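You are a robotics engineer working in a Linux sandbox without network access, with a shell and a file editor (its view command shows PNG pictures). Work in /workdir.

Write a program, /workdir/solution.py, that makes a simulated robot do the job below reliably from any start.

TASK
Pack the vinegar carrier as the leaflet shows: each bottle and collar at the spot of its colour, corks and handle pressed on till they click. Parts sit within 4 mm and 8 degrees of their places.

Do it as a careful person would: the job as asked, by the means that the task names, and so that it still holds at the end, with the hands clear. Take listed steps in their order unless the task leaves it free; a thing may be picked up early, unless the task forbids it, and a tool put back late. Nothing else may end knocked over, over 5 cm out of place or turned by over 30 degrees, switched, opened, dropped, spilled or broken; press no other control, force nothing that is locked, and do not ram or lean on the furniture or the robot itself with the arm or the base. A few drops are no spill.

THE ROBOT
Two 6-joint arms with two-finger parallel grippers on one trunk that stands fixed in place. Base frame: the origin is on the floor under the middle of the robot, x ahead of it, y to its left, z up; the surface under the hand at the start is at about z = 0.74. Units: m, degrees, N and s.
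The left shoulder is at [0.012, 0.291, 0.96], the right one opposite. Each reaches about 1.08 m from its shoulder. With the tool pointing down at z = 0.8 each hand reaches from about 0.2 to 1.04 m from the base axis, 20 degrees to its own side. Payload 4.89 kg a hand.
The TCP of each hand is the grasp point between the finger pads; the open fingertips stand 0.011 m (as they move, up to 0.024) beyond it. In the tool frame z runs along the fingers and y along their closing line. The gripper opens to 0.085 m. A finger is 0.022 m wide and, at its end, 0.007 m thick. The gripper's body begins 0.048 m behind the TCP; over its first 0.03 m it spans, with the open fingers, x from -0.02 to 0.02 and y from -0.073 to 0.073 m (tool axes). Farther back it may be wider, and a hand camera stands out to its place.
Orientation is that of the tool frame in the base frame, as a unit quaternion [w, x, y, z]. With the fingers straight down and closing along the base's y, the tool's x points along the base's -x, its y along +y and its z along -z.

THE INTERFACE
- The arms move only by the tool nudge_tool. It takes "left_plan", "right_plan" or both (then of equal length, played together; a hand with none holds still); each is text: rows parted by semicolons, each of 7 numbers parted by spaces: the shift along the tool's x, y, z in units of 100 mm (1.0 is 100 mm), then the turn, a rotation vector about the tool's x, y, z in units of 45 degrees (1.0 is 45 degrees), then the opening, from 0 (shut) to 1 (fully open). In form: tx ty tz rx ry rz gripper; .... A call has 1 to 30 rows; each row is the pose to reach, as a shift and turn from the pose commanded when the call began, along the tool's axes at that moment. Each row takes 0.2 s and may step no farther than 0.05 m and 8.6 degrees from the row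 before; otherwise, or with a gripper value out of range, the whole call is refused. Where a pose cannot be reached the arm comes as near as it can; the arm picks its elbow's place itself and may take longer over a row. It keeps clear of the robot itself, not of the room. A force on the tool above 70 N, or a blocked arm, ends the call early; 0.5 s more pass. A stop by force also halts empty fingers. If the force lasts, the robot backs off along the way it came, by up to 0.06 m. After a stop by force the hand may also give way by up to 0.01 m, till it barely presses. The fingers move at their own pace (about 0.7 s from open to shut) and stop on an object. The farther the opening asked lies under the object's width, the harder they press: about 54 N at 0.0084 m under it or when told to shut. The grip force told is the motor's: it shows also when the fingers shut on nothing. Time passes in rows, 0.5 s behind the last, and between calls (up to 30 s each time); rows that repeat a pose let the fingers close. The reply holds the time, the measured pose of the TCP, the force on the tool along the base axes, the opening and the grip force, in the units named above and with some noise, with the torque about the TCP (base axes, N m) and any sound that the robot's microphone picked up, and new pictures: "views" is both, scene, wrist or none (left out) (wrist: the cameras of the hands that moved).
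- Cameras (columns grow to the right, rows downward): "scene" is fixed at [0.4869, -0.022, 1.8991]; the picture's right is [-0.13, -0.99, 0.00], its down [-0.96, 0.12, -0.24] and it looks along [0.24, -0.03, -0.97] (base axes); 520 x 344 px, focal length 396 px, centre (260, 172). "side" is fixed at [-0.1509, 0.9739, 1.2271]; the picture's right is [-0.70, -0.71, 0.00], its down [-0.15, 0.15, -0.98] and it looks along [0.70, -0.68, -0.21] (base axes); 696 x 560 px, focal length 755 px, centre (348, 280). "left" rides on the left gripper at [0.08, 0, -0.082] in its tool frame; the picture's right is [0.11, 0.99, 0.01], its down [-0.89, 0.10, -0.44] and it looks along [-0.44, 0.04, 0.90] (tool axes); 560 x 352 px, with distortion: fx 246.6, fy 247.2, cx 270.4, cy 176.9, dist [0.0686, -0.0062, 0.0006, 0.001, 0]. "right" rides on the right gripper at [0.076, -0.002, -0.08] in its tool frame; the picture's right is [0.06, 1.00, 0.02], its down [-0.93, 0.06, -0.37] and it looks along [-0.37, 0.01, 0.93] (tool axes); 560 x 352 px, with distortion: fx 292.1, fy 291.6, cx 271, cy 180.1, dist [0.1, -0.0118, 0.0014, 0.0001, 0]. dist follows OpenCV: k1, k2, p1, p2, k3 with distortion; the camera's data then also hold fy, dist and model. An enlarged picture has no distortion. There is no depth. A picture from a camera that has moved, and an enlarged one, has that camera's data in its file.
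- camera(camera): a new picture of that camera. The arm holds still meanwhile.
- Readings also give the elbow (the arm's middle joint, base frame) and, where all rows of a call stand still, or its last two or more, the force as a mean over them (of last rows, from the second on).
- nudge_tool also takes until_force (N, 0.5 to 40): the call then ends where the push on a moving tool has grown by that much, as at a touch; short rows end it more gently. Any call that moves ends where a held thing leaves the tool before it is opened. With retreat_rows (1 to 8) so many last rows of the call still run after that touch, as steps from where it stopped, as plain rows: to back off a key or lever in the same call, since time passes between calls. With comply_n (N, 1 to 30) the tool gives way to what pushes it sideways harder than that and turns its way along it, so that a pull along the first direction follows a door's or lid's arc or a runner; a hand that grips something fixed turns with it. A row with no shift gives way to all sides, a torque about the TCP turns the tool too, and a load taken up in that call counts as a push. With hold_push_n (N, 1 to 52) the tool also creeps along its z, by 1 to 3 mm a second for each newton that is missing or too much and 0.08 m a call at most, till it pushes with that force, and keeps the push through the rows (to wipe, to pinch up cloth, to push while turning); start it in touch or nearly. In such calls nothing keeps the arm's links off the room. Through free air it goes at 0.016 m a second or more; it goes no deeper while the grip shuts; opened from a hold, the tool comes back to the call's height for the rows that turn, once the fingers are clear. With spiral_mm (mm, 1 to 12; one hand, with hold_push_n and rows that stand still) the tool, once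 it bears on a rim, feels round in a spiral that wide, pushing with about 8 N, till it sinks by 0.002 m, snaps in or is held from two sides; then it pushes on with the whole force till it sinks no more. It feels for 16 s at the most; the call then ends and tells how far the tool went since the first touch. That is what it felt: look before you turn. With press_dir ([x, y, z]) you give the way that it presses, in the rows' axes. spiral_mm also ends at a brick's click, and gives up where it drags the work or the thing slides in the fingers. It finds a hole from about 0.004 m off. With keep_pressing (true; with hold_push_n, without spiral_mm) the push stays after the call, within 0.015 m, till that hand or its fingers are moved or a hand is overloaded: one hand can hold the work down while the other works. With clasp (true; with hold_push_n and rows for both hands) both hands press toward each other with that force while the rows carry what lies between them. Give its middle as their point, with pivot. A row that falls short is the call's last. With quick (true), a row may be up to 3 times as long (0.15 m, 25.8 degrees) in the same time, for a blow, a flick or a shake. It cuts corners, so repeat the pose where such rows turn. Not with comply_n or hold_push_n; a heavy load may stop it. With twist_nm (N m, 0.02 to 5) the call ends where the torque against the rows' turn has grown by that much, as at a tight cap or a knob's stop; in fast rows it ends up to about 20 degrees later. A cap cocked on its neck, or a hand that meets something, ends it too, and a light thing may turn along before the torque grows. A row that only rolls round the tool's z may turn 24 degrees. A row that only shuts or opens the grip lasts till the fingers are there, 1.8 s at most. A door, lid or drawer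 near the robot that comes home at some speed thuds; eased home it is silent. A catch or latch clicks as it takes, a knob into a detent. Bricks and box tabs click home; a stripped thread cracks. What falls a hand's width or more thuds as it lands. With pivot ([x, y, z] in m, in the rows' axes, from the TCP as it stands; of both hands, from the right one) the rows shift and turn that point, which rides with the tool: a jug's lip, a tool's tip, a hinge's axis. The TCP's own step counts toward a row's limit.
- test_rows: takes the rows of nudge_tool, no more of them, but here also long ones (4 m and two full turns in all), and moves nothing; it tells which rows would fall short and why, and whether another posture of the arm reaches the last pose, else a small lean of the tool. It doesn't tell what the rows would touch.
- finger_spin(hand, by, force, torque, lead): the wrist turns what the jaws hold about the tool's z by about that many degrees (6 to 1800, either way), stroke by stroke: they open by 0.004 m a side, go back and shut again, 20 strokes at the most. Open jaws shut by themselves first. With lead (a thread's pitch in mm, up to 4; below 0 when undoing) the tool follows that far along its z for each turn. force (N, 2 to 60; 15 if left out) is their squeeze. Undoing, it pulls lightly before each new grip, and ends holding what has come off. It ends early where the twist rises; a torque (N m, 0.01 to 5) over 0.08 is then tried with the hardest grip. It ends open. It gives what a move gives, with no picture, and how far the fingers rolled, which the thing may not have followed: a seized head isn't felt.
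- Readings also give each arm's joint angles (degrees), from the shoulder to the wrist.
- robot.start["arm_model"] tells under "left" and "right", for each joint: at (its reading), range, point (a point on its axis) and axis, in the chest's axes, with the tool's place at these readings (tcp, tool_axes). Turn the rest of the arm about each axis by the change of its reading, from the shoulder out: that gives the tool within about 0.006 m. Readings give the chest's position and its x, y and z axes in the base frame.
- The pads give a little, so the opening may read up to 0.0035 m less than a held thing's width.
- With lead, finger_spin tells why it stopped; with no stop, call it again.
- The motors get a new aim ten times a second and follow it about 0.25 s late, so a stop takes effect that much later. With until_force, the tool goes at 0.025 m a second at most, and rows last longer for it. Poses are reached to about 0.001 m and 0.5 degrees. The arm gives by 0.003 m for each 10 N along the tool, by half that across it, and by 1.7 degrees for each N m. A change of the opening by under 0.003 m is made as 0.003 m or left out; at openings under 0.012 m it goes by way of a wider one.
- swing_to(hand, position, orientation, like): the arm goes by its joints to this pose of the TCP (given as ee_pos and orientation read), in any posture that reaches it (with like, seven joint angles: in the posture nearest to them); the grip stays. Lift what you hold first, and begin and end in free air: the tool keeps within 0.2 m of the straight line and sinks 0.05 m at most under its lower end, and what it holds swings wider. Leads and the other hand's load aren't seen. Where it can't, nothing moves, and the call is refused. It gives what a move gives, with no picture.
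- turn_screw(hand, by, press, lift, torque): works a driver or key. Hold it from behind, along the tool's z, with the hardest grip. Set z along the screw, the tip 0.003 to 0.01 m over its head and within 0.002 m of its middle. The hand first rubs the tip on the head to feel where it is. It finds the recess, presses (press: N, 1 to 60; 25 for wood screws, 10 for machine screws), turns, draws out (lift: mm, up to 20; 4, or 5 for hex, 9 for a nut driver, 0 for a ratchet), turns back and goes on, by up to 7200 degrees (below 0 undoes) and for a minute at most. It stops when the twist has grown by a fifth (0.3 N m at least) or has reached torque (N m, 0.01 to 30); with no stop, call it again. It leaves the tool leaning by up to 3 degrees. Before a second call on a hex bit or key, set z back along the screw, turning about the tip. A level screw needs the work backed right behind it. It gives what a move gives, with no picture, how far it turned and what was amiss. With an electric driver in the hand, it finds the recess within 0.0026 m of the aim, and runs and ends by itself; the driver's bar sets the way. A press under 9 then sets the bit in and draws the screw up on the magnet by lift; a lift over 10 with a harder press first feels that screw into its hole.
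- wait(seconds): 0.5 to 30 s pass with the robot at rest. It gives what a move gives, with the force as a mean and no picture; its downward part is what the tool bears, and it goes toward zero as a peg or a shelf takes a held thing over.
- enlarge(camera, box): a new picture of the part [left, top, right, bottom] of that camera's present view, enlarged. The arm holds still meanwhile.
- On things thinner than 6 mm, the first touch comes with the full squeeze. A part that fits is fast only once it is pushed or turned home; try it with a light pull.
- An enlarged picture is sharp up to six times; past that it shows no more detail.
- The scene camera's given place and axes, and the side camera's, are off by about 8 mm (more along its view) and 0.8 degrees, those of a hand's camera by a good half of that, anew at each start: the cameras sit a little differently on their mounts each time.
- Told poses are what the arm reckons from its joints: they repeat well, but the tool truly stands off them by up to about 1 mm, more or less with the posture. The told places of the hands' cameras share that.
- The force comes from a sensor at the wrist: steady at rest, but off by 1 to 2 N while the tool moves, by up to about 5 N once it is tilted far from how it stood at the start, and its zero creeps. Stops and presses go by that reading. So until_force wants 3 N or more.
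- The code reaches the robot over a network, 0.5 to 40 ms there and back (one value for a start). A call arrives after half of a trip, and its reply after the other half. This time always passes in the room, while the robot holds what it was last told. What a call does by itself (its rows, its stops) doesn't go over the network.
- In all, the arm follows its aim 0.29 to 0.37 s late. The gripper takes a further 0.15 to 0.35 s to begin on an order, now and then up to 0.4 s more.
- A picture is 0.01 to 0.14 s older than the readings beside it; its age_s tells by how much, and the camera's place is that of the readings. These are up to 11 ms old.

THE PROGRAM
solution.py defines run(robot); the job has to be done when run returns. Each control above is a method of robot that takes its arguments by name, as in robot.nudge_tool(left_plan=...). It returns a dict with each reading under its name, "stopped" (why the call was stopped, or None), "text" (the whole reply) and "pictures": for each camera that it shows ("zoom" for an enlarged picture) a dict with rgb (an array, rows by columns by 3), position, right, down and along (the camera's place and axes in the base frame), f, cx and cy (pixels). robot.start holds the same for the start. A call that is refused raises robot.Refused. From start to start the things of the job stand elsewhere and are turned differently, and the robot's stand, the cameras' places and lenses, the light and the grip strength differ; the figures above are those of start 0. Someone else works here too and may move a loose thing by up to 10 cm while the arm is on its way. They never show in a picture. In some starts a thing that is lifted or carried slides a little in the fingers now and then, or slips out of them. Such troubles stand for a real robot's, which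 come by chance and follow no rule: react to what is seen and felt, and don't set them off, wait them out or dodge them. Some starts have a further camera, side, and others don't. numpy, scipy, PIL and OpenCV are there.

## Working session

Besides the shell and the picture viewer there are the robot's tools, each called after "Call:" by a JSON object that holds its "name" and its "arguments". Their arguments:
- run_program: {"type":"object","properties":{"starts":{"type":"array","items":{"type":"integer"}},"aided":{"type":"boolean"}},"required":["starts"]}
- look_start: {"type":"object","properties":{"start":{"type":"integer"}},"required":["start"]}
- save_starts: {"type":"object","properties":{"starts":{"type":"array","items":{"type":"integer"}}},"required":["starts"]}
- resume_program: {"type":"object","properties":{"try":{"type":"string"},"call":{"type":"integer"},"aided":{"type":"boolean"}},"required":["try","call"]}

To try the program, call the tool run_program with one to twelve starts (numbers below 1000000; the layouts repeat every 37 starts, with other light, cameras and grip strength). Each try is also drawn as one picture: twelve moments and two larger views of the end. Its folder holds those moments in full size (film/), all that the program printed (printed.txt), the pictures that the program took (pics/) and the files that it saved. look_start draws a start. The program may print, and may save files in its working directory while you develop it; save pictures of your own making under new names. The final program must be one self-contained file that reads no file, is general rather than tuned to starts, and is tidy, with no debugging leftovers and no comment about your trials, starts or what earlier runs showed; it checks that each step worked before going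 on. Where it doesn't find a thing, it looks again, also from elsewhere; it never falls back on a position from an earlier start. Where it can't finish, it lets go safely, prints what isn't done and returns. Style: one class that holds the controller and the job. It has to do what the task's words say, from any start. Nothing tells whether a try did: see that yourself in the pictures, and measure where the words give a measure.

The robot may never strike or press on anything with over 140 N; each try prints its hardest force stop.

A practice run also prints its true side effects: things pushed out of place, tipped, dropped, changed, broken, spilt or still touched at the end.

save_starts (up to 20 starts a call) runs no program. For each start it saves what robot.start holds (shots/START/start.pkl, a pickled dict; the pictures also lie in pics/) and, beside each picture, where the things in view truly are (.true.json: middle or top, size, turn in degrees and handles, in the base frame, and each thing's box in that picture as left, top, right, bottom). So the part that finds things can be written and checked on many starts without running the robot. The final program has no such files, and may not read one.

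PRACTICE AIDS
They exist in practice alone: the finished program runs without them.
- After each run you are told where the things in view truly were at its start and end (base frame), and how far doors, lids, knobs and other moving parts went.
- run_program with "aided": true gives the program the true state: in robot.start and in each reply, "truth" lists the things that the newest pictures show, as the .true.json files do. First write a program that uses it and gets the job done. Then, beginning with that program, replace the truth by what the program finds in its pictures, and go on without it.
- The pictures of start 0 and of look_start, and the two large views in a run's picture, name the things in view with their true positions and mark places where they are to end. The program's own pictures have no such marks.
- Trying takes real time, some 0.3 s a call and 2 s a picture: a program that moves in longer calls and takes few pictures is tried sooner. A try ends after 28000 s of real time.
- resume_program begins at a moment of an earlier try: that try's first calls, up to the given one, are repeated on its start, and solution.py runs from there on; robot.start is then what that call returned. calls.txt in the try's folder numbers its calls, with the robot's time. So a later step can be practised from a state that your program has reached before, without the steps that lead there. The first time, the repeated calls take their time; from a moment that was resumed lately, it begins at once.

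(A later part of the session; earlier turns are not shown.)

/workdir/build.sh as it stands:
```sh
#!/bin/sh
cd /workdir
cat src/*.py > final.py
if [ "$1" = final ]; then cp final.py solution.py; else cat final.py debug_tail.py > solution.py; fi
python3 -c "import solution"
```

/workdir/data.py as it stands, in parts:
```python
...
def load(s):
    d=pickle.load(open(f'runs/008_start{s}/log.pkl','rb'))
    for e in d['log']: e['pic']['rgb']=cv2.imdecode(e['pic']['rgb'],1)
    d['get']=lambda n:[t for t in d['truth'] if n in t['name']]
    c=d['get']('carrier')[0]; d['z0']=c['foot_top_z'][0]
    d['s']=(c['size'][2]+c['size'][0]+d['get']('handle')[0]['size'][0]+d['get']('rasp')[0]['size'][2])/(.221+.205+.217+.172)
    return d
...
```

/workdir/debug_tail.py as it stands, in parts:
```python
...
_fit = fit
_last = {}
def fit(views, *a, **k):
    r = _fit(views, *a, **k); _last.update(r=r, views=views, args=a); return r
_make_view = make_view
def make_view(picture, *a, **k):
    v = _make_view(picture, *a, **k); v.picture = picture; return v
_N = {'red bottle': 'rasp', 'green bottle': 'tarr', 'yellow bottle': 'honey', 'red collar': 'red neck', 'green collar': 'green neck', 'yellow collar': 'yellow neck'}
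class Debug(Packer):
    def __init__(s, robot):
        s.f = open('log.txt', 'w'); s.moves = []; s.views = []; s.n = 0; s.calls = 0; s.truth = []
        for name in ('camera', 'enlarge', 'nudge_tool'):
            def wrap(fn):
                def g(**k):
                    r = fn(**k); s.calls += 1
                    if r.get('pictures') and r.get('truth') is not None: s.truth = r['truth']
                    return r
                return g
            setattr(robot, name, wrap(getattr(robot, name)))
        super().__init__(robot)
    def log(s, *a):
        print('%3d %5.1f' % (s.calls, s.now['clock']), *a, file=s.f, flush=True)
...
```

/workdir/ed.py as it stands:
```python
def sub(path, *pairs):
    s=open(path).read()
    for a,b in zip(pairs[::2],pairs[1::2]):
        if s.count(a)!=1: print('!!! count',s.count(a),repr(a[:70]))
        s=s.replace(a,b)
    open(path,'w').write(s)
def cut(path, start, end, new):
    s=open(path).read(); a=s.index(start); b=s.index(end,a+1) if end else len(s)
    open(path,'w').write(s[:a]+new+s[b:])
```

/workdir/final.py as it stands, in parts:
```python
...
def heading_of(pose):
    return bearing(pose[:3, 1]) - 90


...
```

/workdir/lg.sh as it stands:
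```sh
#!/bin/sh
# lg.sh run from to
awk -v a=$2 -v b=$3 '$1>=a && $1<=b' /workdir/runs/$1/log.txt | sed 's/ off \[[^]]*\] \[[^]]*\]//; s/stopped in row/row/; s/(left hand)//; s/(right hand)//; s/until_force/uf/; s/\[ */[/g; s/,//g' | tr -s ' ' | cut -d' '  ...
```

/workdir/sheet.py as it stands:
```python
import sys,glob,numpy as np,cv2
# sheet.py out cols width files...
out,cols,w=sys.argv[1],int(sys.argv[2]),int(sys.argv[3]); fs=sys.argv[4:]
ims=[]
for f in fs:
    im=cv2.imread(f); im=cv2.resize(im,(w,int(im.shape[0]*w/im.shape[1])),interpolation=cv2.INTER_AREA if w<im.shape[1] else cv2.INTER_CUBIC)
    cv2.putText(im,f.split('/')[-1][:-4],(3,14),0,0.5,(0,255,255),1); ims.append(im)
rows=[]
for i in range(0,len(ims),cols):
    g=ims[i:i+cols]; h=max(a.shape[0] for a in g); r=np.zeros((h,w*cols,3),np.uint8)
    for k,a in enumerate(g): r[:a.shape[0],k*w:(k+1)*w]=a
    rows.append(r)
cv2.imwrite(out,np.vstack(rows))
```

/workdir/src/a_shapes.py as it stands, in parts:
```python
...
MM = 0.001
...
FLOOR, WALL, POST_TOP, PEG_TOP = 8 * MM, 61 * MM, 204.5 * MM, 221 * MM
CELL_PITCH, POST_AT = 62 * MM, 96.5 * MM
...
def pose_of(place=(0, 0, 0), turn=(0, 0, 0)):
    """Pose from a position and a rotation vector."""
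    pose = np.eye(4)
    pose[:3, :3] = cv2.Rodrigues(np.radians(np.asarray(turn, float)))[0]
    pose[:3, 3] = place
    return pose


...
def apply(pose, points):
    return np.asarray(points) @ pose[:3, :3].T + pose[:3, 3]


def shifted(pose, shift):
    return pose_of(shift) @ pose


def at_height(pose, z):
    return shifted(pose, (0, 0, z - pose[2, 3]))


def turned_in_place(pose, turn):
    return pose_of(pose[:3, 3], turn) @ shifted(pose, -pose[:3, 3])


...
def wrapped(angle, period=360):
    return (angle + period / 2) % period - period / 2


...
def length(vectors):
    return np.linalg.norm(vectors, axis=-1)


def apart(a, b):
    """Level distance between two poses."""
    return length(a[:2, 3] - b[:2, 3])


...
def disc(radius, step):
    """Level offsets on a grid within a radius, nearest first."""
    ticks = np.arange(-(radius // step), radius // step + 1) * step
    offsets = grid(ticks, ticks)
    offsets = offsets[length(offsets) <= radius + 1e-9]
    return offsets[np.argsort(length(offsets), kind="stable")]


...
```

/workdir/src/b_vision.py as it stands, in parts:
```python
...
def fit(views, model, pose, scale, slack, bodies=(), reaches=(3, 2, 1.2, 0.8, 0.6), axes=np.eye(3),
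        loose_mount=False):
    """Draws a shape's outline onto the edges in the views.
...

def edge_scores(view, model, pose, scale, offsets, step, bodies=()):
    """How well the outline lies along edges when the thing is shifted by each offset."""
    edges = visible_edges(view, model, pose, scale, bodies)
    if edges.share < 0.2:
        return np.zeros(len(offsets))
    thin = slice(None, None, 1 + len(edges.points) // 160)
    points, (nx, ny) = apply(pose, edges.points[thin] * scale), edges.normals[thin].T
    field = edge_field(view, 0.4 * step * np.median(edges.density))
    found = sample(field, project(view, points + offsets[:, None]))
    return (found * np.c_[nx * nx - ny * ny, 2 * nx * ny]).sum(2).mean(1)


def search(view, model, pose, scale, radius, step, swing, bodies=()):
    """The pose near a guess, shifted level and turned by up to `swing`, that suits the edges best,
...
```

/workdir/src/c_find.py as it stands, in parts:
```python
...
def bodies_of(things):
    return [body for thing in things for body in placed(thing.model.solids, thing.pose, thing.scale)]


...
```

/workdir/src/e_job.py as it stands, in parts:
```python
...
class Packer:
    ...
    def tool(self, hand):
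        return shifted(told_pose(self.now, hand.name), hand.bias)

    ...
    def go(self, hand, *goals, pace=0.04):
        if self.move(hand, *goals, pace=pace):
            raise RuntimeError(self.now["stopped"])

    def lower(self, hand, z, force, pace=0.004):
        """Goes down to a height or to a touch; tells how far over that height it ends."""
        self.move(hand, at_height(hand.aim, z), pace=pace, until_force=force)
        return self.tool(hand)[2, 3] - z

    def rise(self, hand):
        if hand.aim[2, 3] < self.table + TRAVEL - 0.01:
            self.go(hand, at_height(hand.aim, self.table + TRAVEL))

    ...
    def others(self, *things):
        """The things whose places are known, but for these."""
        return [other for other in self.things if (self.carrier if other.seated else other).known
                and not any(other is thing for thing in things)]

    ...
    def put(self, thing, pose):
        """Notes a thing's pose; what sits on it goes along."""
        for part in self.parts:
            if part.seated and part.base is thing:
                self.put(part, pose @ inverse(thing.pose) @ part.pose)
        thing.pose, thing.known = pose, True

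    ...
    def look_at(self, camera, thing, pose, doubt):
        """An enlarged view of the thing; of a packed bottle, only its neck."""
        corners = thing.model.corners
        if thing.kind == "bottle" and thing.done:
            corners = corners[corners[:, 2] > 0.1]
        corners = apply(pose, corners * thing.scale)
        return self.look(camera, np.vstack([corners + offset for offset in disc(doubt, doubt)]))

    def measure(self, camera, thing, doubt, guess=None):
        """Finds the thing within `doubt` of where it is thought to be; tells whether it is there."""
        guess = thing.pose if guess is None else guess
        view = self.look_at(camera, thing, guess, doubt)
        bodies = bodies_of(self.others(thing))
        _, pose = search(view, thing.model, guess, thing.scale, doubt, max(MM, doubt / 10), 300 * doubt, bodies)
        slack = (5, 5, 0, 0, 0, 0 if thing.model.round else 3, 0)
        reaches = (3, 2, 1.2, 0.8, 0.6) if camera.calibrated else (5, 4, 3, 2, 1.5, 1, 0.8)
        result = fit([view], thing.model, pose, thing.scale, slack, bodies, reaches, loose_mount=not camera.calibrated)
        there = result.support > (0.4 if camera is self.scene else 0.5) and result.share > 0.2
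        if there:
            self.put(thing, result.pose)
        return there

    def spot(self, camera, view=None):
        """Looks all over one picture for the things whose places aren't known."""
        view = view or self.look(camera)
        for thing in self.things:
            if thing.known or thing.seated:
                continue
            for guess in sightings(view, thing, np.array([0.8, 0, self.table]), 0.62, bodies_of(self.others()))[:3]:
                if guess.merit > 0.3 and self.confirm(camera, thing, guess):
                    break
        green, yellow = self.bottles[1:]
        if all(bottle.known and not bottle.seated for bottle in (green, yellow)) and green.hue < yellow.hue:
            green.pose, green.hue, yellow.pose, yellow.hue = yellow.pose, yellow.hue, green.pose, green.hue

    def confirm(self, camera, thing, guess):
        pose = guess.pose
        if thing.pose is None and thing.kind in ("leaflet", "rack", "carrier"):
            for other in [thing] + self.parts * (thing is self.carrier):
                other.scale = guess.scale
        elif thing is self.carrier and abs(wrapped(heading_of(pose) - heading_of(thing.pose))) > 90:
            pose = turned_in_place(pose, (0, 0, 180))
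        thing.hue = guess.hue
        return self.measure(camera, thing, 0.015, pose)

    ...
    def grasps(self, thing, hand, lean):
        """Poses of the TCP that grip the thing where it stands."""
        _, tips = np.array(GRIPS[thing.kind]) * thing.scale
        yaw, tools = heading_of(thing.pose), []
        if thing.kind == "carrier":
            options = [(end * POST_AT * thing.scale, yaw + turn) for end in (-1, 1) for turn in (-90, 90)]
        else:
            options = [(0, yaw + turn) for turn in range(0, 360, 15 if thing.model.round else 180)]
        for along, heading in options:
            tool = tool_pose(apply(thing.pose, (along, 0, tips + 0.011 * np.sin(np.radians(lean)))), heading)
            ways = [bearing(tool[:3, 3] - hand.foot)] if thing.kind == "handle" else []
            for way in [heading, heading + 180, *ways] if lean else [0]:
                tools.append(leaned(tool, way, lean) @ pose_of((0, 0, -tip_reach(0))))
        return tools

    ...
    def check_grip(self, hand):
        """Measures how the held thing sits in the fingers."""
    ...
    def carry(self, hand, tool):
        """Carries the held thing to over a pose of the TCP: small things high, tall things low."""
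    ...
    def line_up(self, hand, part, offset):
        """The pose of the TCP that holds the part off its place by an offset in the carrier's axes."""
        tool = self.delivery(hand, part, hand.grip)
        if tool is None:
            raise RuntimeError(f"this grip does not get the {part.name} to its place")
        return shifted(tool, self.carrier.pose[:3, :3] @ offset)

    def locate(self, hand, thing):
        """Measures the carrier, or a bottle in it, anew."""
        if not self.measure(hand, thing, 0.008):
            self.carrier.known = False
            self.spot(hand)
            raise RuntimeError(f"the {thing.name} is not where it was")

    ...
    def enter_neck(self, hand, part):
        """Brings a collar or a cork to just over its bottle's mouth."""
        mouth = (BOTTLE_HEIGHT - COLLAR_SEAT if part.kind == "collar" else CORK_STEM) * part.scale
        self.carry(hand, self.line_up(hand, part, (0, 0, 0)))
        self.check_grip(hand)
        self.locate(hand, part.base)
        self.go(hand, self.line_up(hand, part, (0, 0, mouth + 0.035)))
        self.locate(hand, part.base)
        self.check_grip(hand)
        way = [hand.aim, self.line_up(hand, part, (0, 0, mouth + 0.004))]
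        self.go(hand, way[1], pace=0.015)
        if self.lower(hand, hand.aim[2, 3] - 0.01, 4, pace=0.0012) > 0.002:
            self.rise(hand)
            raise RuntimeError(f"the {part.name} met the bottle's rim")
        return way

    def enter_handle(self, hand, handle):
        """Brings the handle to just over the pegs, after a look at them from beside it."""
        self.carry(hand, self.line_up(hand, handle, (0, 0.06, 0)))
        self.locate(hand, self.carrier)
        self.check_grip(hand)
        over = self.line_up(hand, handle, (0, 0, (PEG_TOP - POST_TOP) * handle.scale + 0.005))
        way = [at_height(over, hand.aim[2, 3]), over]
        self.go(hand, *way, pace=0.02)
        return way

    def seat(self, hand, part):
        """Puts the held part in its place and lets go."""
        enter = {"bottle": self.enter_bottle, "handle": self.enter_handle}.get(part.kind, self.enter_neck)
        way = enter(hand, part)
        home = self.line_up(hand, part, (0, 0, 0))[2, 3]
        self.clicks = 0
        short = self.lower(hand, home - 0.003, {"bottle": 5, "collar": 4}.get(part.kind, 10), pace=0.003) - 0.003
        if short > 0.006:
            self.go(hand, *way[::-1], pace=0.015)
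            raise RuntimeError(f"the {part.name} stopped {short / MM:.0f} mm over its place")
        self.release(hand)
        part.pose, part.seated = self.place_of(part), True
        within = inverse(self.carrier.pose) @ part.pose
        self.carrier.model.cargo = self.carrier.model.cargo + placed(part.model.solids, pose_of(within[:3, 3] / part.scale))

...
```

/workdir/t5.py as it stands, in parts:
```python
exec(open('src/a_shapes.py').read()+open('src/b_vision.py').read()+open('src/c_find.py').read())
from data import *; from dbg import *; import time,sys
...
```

```bash
cd /workdir && python3 sheet.py v/a.png 3 520 runs/010_start0/m276_handle.jpg runs/010_start0/m280_handle.jpg runs/010_start0/m286_carrier.jpg runs/010_start0/m287_held_handle.jpg runs/010_start0/m292_handle.jpg runs/010_start0/m186_yellow_collar.jpg runs/010_start0/m180_held_yellow_collar.jpg runs/010_start0/m261_held_cork.jpg runs/010_start0/m267_cork.jpg; ./lg.sh 010_start0 240 300
```

```text
240 move r 2 [626.8 98.3 973.2] F [0.3 -0.4 0.2] op 0.0/0.0 g 42 
241 move r 5 [627.2 98.1 963.9] F [0.0 -0.3 1.6] op 0.0/0.0 g 44 {'uf': 5} row 5 : touch 
242 move r 8 [627.5 98.7 962. ] F [-1.7 -2.1 51.1] op 0.0/0.0 g 43 {'hold_push_n': 52} snap 
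243 move r 1 [627.3 98.5 962.3] F [-0.2 -0.9 29.2] op 0.0/0.0 g 44 
244 move r 2 [626.7 98. 1024.9] F [0.3 -0.7 0.3] op 0.0/0.0 g 42 
244 == pack cork
245 move r 1 [626.5 98.1 1040.6] F [0.0 -0.4 0.0] op 47.6/47.0 g 0 
246 move r 13 [810.9 -368.5 1041. ] F [0.3 -0.4 0.2] op 47.6/47.0 g 0 
247 measure right cork True sup 0.78 sh 1.00 [811.4 -369.7 740.5] d [0.2 -1.7] err [0.4 -0.7 0.9] tilt 0
249 move r 1 [810.5 -369.5 1041.1] F [0.3 -0.1 0.4] op 47.6/47.0 g 0 
250 move r 6 [810.4 -369.6 818.4] F [0.0 -0.6 0.5] op 47.6/47.0 g 0 
251 measure right cork True sup 0.83 sh 1.00 [811.3 -368.7 740.5] d [-0.1 0.9] err [0.3 0.3 0.9] tilt 0
252 move r 1 [810.5 -369.6 799.4] F [0.0 -0.2 0.6] op 47.6/47.0 g 0 
253 move r 6 [810.6 -369.6 777.5] F [0.2 -0.1 0.6] op 47.6/47.0 g 0 {'uf': 6} 
254 move r 3 [810.6 -369.6 777.7] F [0.2 -0.2 0.9] op 30.0/0.0 g 54 
255 move r 7 [810.5 -369.4 1040.7] F [0.1 -0.8 0.0] op 30.0/0.0 g 54 
256 move r 14 [667.9 148.3 1039. ] F [0.1 -0.4 0.7] op 30.0/0.0 g 54 
257 grip cork sup 0.80 sh 0.95 [-1. -0.4 23.5] d [-0.2 -0.4 0.8] [-0.2 1.3 -0. ] err [-0.1 0.7 -0.5] tilt 1
258 measure right yellow bottle True sup 0.86 sh 0.93 [668.1 148.3 748.8] d [0. 0.4] err [-0.9 0.3 0.5] tilt 0
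259 move r 2 [666.9 148. 998.6] F [0.4 -0.1 0.4] op 30.0/0.0 g 53 
260 measure right yellow bottle True sup 0.87 sh 0.89 [668.3 147.8 748.8] d [0.2 -0.6] err [-0.7 -0.2 0.5] tilt 0
261 grip cork sup 0.78 sh 0.93 [-1.8 -0.5 24.3] d [-0.8 -0.1 0.7] [-0.1 -0.9 -0. ] err [0.8 1.4 -0.6] tilt 1
262 move r 2 [666.8 147. 968.4] F [0.3 -0.5 0.4] op 30.0/0.0 g 54 
263 move r 9 [667.4 147. 958.5] F [0.1 -0.6 0.2] op 30.0/0.0 g 54 {'uf': 4} 
264 move r 5 [667.5 147.5 948.5] F [0.2 -0.9 5.2] op 30.0/0.0 g 54 {'uf': 10} 
265 move r 3 [667.5 147.5 948.6] F [0.3 -0.4 0.2] op 47.6/47.0 g 0 
266 move r 3 [666.8 146.8 1038.3] F [0.2 -0.3 -0.1] op 47.6/47.0 g 0 
267 measure right cork True sup 0.96 sh 1.00 [668.7 148.1 909.8] d [0.4 0.3] err [-0.3 1.1 -0.8] tilt 0
268 move r 1 [667.8 147.4 1038.9] F [-0.2 -0.3 0.2] op 0.0/0.0 g 41 
269 move r 2 [667.9 147.4 973.1] F [0.5 -0.3 0.3] op 0.0/0.0 g 41 
270 move r 5 [668.2 147.5 963.9] F [0.2 -0.4 1.5] op 0.0/0.0 g 40 {'uf': 5} row 5 : touch 
271 move r 8 [668.6 148. 962.1] F [-1.9 -2.7 52.1] op 0.0/0.0 g 45 {'hold_push_n': 52} snap 
272 move r 1 [668.3 147.9 962.3] F [-0.1 -1.3 31.2] op 0.0/0.0 g 44 
273 move r 2 [668.9 148.4 1023.4] F [0.0 -0.4 0.1] op 0.0/0.0 g 40 
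273 == pack handle
274 move r 1 [668.7 148.2 1040.9] F [0.2 0.1 0.0] op 40.5/40.8 g 0 
275 move r 10 [912.8 -120.5 1040.7] F [0.0 0.4 0.7] op 40.5/40.8 g 0 
276 measure right handle True sup 1.00 sh 0.89 [911.5 -122.6 740.5] d [0.4 0.2] err [-0.5 0.4 0.8] tilt 0 yaw -0.3
278 move r 2 [913.5 -121.9 1041.3] F [0.5 -0.3 1.0] op 40.5/40.8 g 0 
279 move r 6 [912.3 -121.6 806.1] F [0.3 -0.3 0.5] op 40.5/40.8 g 0 
280 measure right handle True sup 1.00 sh 0.45 [911.6 -122.6 740.5] d [0.1 -0. ] err [-0.4 0.4 0.8] tilt 0 yaw -0.3
281 move r 1 [912.6 -122.9 787.1] F [0.0 -0.2 0.7] op 40.5/40.8 g 0 
282 move r 5 [912.5 -122.7 767.9] F [0.1 -0.7 0.5] op 40.5/40.8 g 0 {'uf': 6} 
283 move r 3 [912.4 -122.7 768.1] F [-0.5 -0.7 0.3] op 24.8/0.0 g 53 
284 move r 7 [912.4 -123.1 1040.2] F [0.6 -0.7 -0.1] op 24.8/0.0 g 54 
285 move r 11 [581. 136.7 1040.3] F [0.0 -0.7 -0.7] op 24.8/0.0 g 53 
286 measure right carrier True sup 0.73 sh 0.25 [626.1 99.5 740.5] d [-0.6 1.5] err [-0.9 0.5 0.5] tilt 0 yaw 0.1
287 grip handle sup 0.86 sh 0.32 [-0.2 0.1 19.7] d [-0.2 0.1 0.3] [0. -0.7 0. ] err [-1. 0.9 -0.4] tilt 0 yaw 0.1
288 move r 5 [626.8 99.5 1000.9] F [0.2 -0.7 -0.4] op 24.8/0.0 g 54 
289 move r 9 [626.9 99.8 980.8] F [-0.7 -2.2 7.4] op 24.8/0.0 g 54 {'uf': 10} 
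290 move r 3 [626.8 99.7 980.9] F [0.3 -0.4 0.2] op 40.7/40.8 g 0 
291 move r 2 [626.8 99.7 1038.9] F [0.3 -0.5 0.2] op 40.7/40.8 g 0 
292 measure right handle True sup 0.75 sh 0.72 [626.9 99.5 951.6] d [0.8 0. ] err [-0.1 0.5 -1.2] tilt 0 yaw 0.0
293 move r 1 [626.1 99.9 1039.3] F [0.1 -0.3 0.4] op 0.0/0.0 g 35 
294 move r 1 [626.1 99.8 1002.8] F [-0.1 -0.1 0.5] op 0.0/0.0 g 36 
295 move r 5 [626. 99.9 993.9] F [0.0 -0.5 1.4] op 0.0/0.0 g 44 {'uf': 5} row 4 : touch 
296 move r 8 [625.9 99.6 992.3] F [-4.4 -4.6 52.6] op 0.0/0.0 g 44 {'hold_push_n': 52} snap 
297 move r 1 [626. 99.7 992.4] F [-2.6 -2.9 32.6] op 0.0/0.0 g 44 
298 move r 2 [626. 99.6 1023.6] F [0.6 0.0 -0.5] op 0.0/0.0 g 35 
299 move r 1 [627. 99.6 1041.2] F [0.1 -0.6 0.3] op 0.0/0.0 g 35 
300 move r 16 [318.1 -417.9 1122.2] F [0.0 -0.7 -0.2] op 0.0/0.0 g 35 
```

View /workdir/runs/010_start0/film.png

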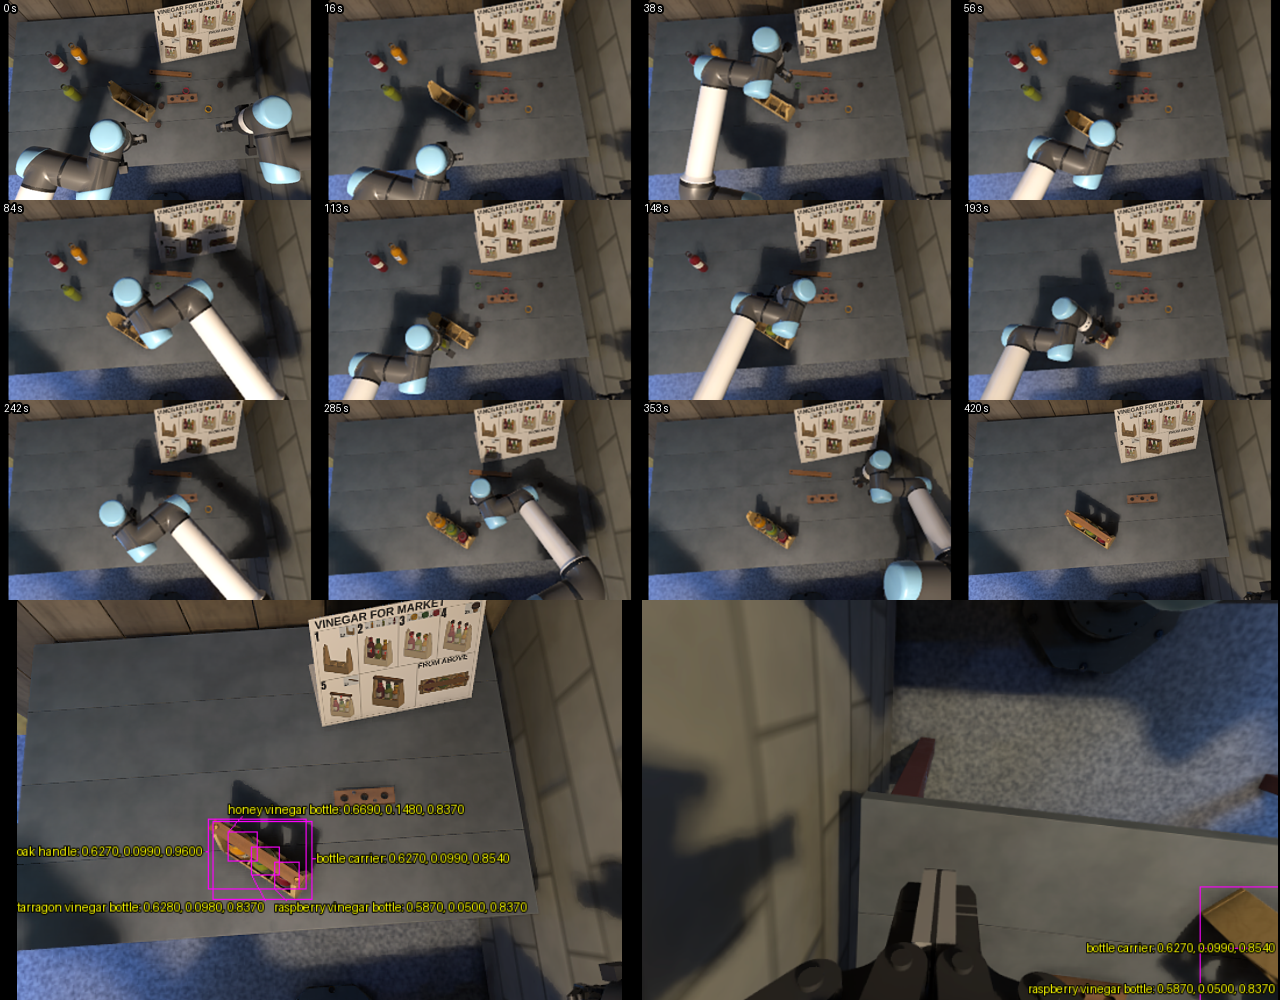

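View /workdir/v/a.png

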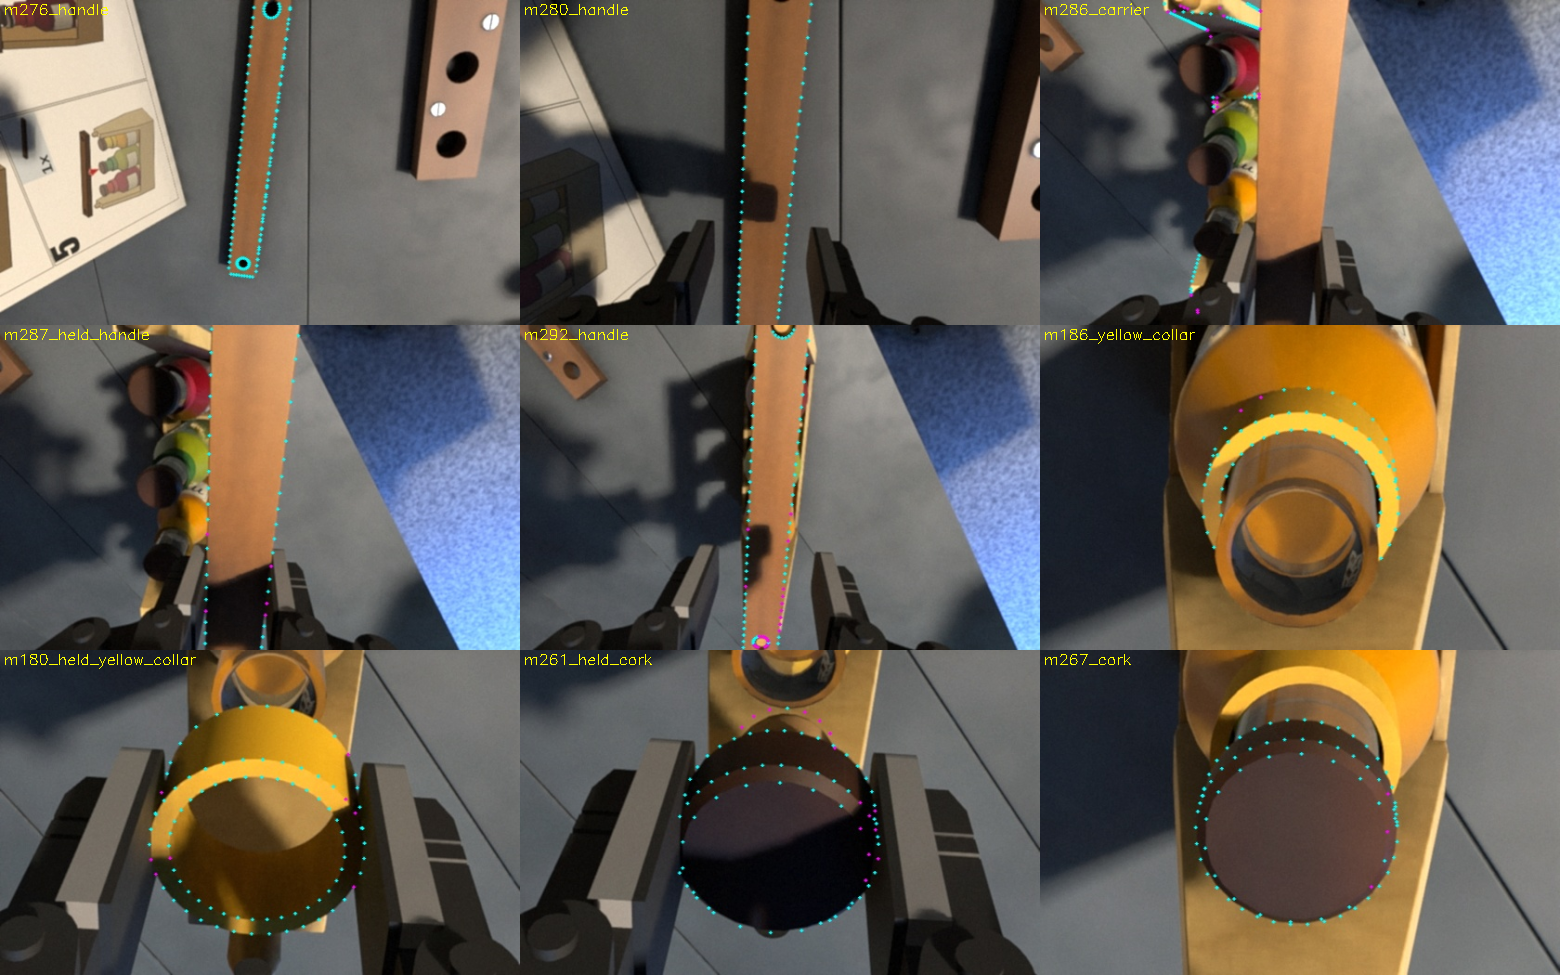

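```bash
cd /workdir && cat > e1.py <<'EOF'
from ed import *
J='src/e_job.py'
cut(J,'    def measure(self','    def spot(self','''    def measure(self, camera, thing, doubt, guess=None):
        """Finds the thing within `doubt` of where it is thought to be; tells whether it is there."""
        guess = thing.pose if guess is None else guess
        view = self.look_at(camera, thing, guess, doubt)
        bodies = bodies_of(self.others(thing))
        unsized = thing.pose is None and thing.kind in ("leaflet", "rack", "carrier")
        slack = (5, 5, 0, 0, 0, 0 if thing.model.round else 3, unsized)
        reaches = (3, 2, 1.2, 0.8, 0.6) if camera.calibrated else (5, 4, 3, 2, 1.5, 1, 0.8)
        results = []
        for scale in np.arange(0.92, 1.09, 0.02) if unsized else [thing.scale]:
            _, pose = search(view, thing.model, guess, scale, doubt, max(MM, doubt / 10), 300 * doubt, bodies)
            results.append(fit([copy(view)], thing.model, pose, scale, slack, bodies, reaches,
                               loose_mount=not camera.calibrated))
        result = best_of(results)
        there = result.support > (0.4 if camera is self.scene else 0.5) and result.share > 0.2
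        if there:
            self.put(thing, result.pose)
            for other in [thing] + self.parts * (thing is self.carrier):
                other.scale = result.scale
        return there

''')
cut(J,'        if thing.pose is None and thing.kind in ("leaflet", "rack", "carrier"):\n            for other','            pose = turned_in_place(pose, (0, 0, 180))',
'''        if thing is self.carrier and self.order and abs(wrapped(heading_of(pose) - heading_of(thing.pose))) > 90:
''')
sub(J,'''        else:
            options = [(0, yaw + turn) for turn in range(0, 360, 15 if thing.model.round else 180)]
''','''        elif thing.kind == "handle":
            along = POST_AT * thing.scale - hand.rig[0, 3] + 0.008     # one hole is then under the camera
            options = [(-along, yaw), (along, yaw + 180)]
        else:
            options = [(0, yaw + turn) for turn in range(0, 360, 15)]
''',
'''        self.go(hand, way[1], pace=0.015)
        if self.lower(hand, hand.aim[2, 3] - 0.01, 4, pace=0.0012) > 0.002:
            self.rise(hand)
            raise RuntimeError(f"the {part.name} met the bottle's rim")
        return way
''','''        self.thread(hand, way[1])
        return way

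    def thread(self, hand, over):
        """From just over a rim, feels for the spot at which the held part goes past it."""
        for offset in disc(3.2 * MM, 1.3 * MM):
            self.go(hand, at_height(hand.aim, max(hand.aim[2, 3], over[2, 3])), shifted(over, offset), pace=0.015)
            if self.lower(hand, over[2, 3] - 0.011, 4, pace=0.0012) < 0.002:
                return
        self.rise(hand)
        raise RuntimeError(f"the {hand.held.name} does not go on")
''')
cut(J,'        self.carry(hand, self.line_up(hand, handle, (0, 0.06, 0)))','    def seat(','''        over = self.line_up(hand, handle, (0, 0, 0))
        stations = [over @ pose_of((0.03, side * 0.1, 0)) for side in (-1, 1)]
        self.carry(hand, min(stations, key=lambda tool: apart(tool, hand.aim)))
        self.check_grip(hand)
        self.locate(hand, self.carrier)
        over = self.line_up(hand, handle, (0, 0, (PEG_TOP - POST_TOP) * handle.scale + 0.004))
        way = [at_height(over, hand.aim[2, 3]), over]
        self.go(hand, way[0], pace=0.02)
        self.thread(hand, over)
        return way

''')
sub('src/b_vision.py','''def edge_scores(''','''def best_of(results):
    return max(results, key=lambda result: result.support)


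def edge_scores(''')
D='debug_tail.py'
sub(D,'''    r = _fit(views, *a, **k); _last.update(r=r, views=views, args=a); return r
''','''    r = _fit(views, *a, **k); _last.update(r=r, views=views, args=a); return r
_best_of = best_of
def best_of(results):
    r = _best_of(results); _last['r'] = r; return r
''','''                    if r.get('pictures') and r.get('truth') is not None: s.truth = r['truth']
''','''                    if r.get('pictures') and r.get('truth') is not None: s.truth = r['truth']; s.watch()
''','''    def log(s, *a):''','''    def watch(s):
        held = [apply(s.tool(h) @ h.grip, h.held.model.middle * h.held.scale) for h in s.hands if h.held]
        for x in s.truth:
            c = np.array(x['centre']); old = s.seen.setdefault(x['name'], [])
            d = min([length(c - o) for o in old], default=0)
            if d > 0.004 and len(old) >= (3 if 'cork' in x['name'] else 1) and not any(length(c - h) < 0.01 for h in held) and not any(t.known and length(c - apply(t.pose, t.model.middle * t.scale)) < 0.004 for t in s.things):
                s.log('** moved', x['name'], c * 1000, 'by %.0f' % (d * 1000), 'tilt', x.get('tilt'))
            if d > 0.004 or not old: old.append(c)
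    def log(s, *a):''','''s.truth = []
''','''s.truth = []; s.seen = {}
''')
EOF
python3 e1.py && ./build.sh && python3 - <<'EOF'
import json,glob
for f in sorted(glob.glob('/workdir/shots/*/pics/*scene.true.json')):
    T=json.load(open(f)); T=T if isinstance(T,list) else T.get('things',T)
    print(f.split('/')[3], [(t['name'],t['tilt']) for t in T if t.get('tilt')], end='; ')
print(); print(T[0])
EOF
./lg.sh 010_start0 66 74
```

```text
0 []; 1 []; 10 []; 11 []; 12 []; 13 []; 14 []; 15 []; 16 []; 17 []; 18 []; 19 []; 2 []; 3 []; 4 []; 5 []; 6 []; 7 []; 8 []; 9 []; 
{'name': 'bottle carrier', 'centre': [0.88, 0.01, 0.842], 'size': [0.198, 0.065, 0.214], 'yaw': -118.0, 'tilt': 0, 'foot_top_z': [0.736, 0.949], 'box': [190, 68, 266, 171]}
 101.9 move l 1 [851. 377.8 1039.6] F [-0.1 -0.1 0.4] op 42.4/41.8 g 0 
 103.0 move l 2 [851.4 377.8 966.4] F [0.4 0.4 0.6] op 42.4/41.8 g 0 
 103.0 measure left green bottle True sup 0.92 sh 1.00 [851.2 377.3 740.5] d [0.2 -0.1] err [0.2 0.3 0.3] tilt 0
 103.9 move l 1 [851. 377.8 947.4] F [0.5 -0.1 0.6] op 42.4/41.8 g 0 
 106.3 move l 9 [851.1 377.8 913.3] F [-0.5 -0.1 0.5] op 42.4/41.8 g 0 {'uf': 6} 
 108.2 move l 3 [851. 377.7 913.4] F [-0.2 -0.5 0.8] op 25.6/0.0 g 53 
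 113.3 move l 22 [566.4 148.1 958.5] F [-0.5 0.4 -2.7] op 25.6/0.0 g 54 
 114.2 move l 1 [566.5 148.2 988.3] F [-0.2 0.0 -3.0] op 25.6/0.0 g 54 
 114.2 grip green bottle sup 0.90 sh 0.95 [0.1 -0.4 84.1] d [0.3 -0.1 -0.1] [0.1 -0.1 -0. ] err [0.4 -0.1 0.2] tilt 0
```

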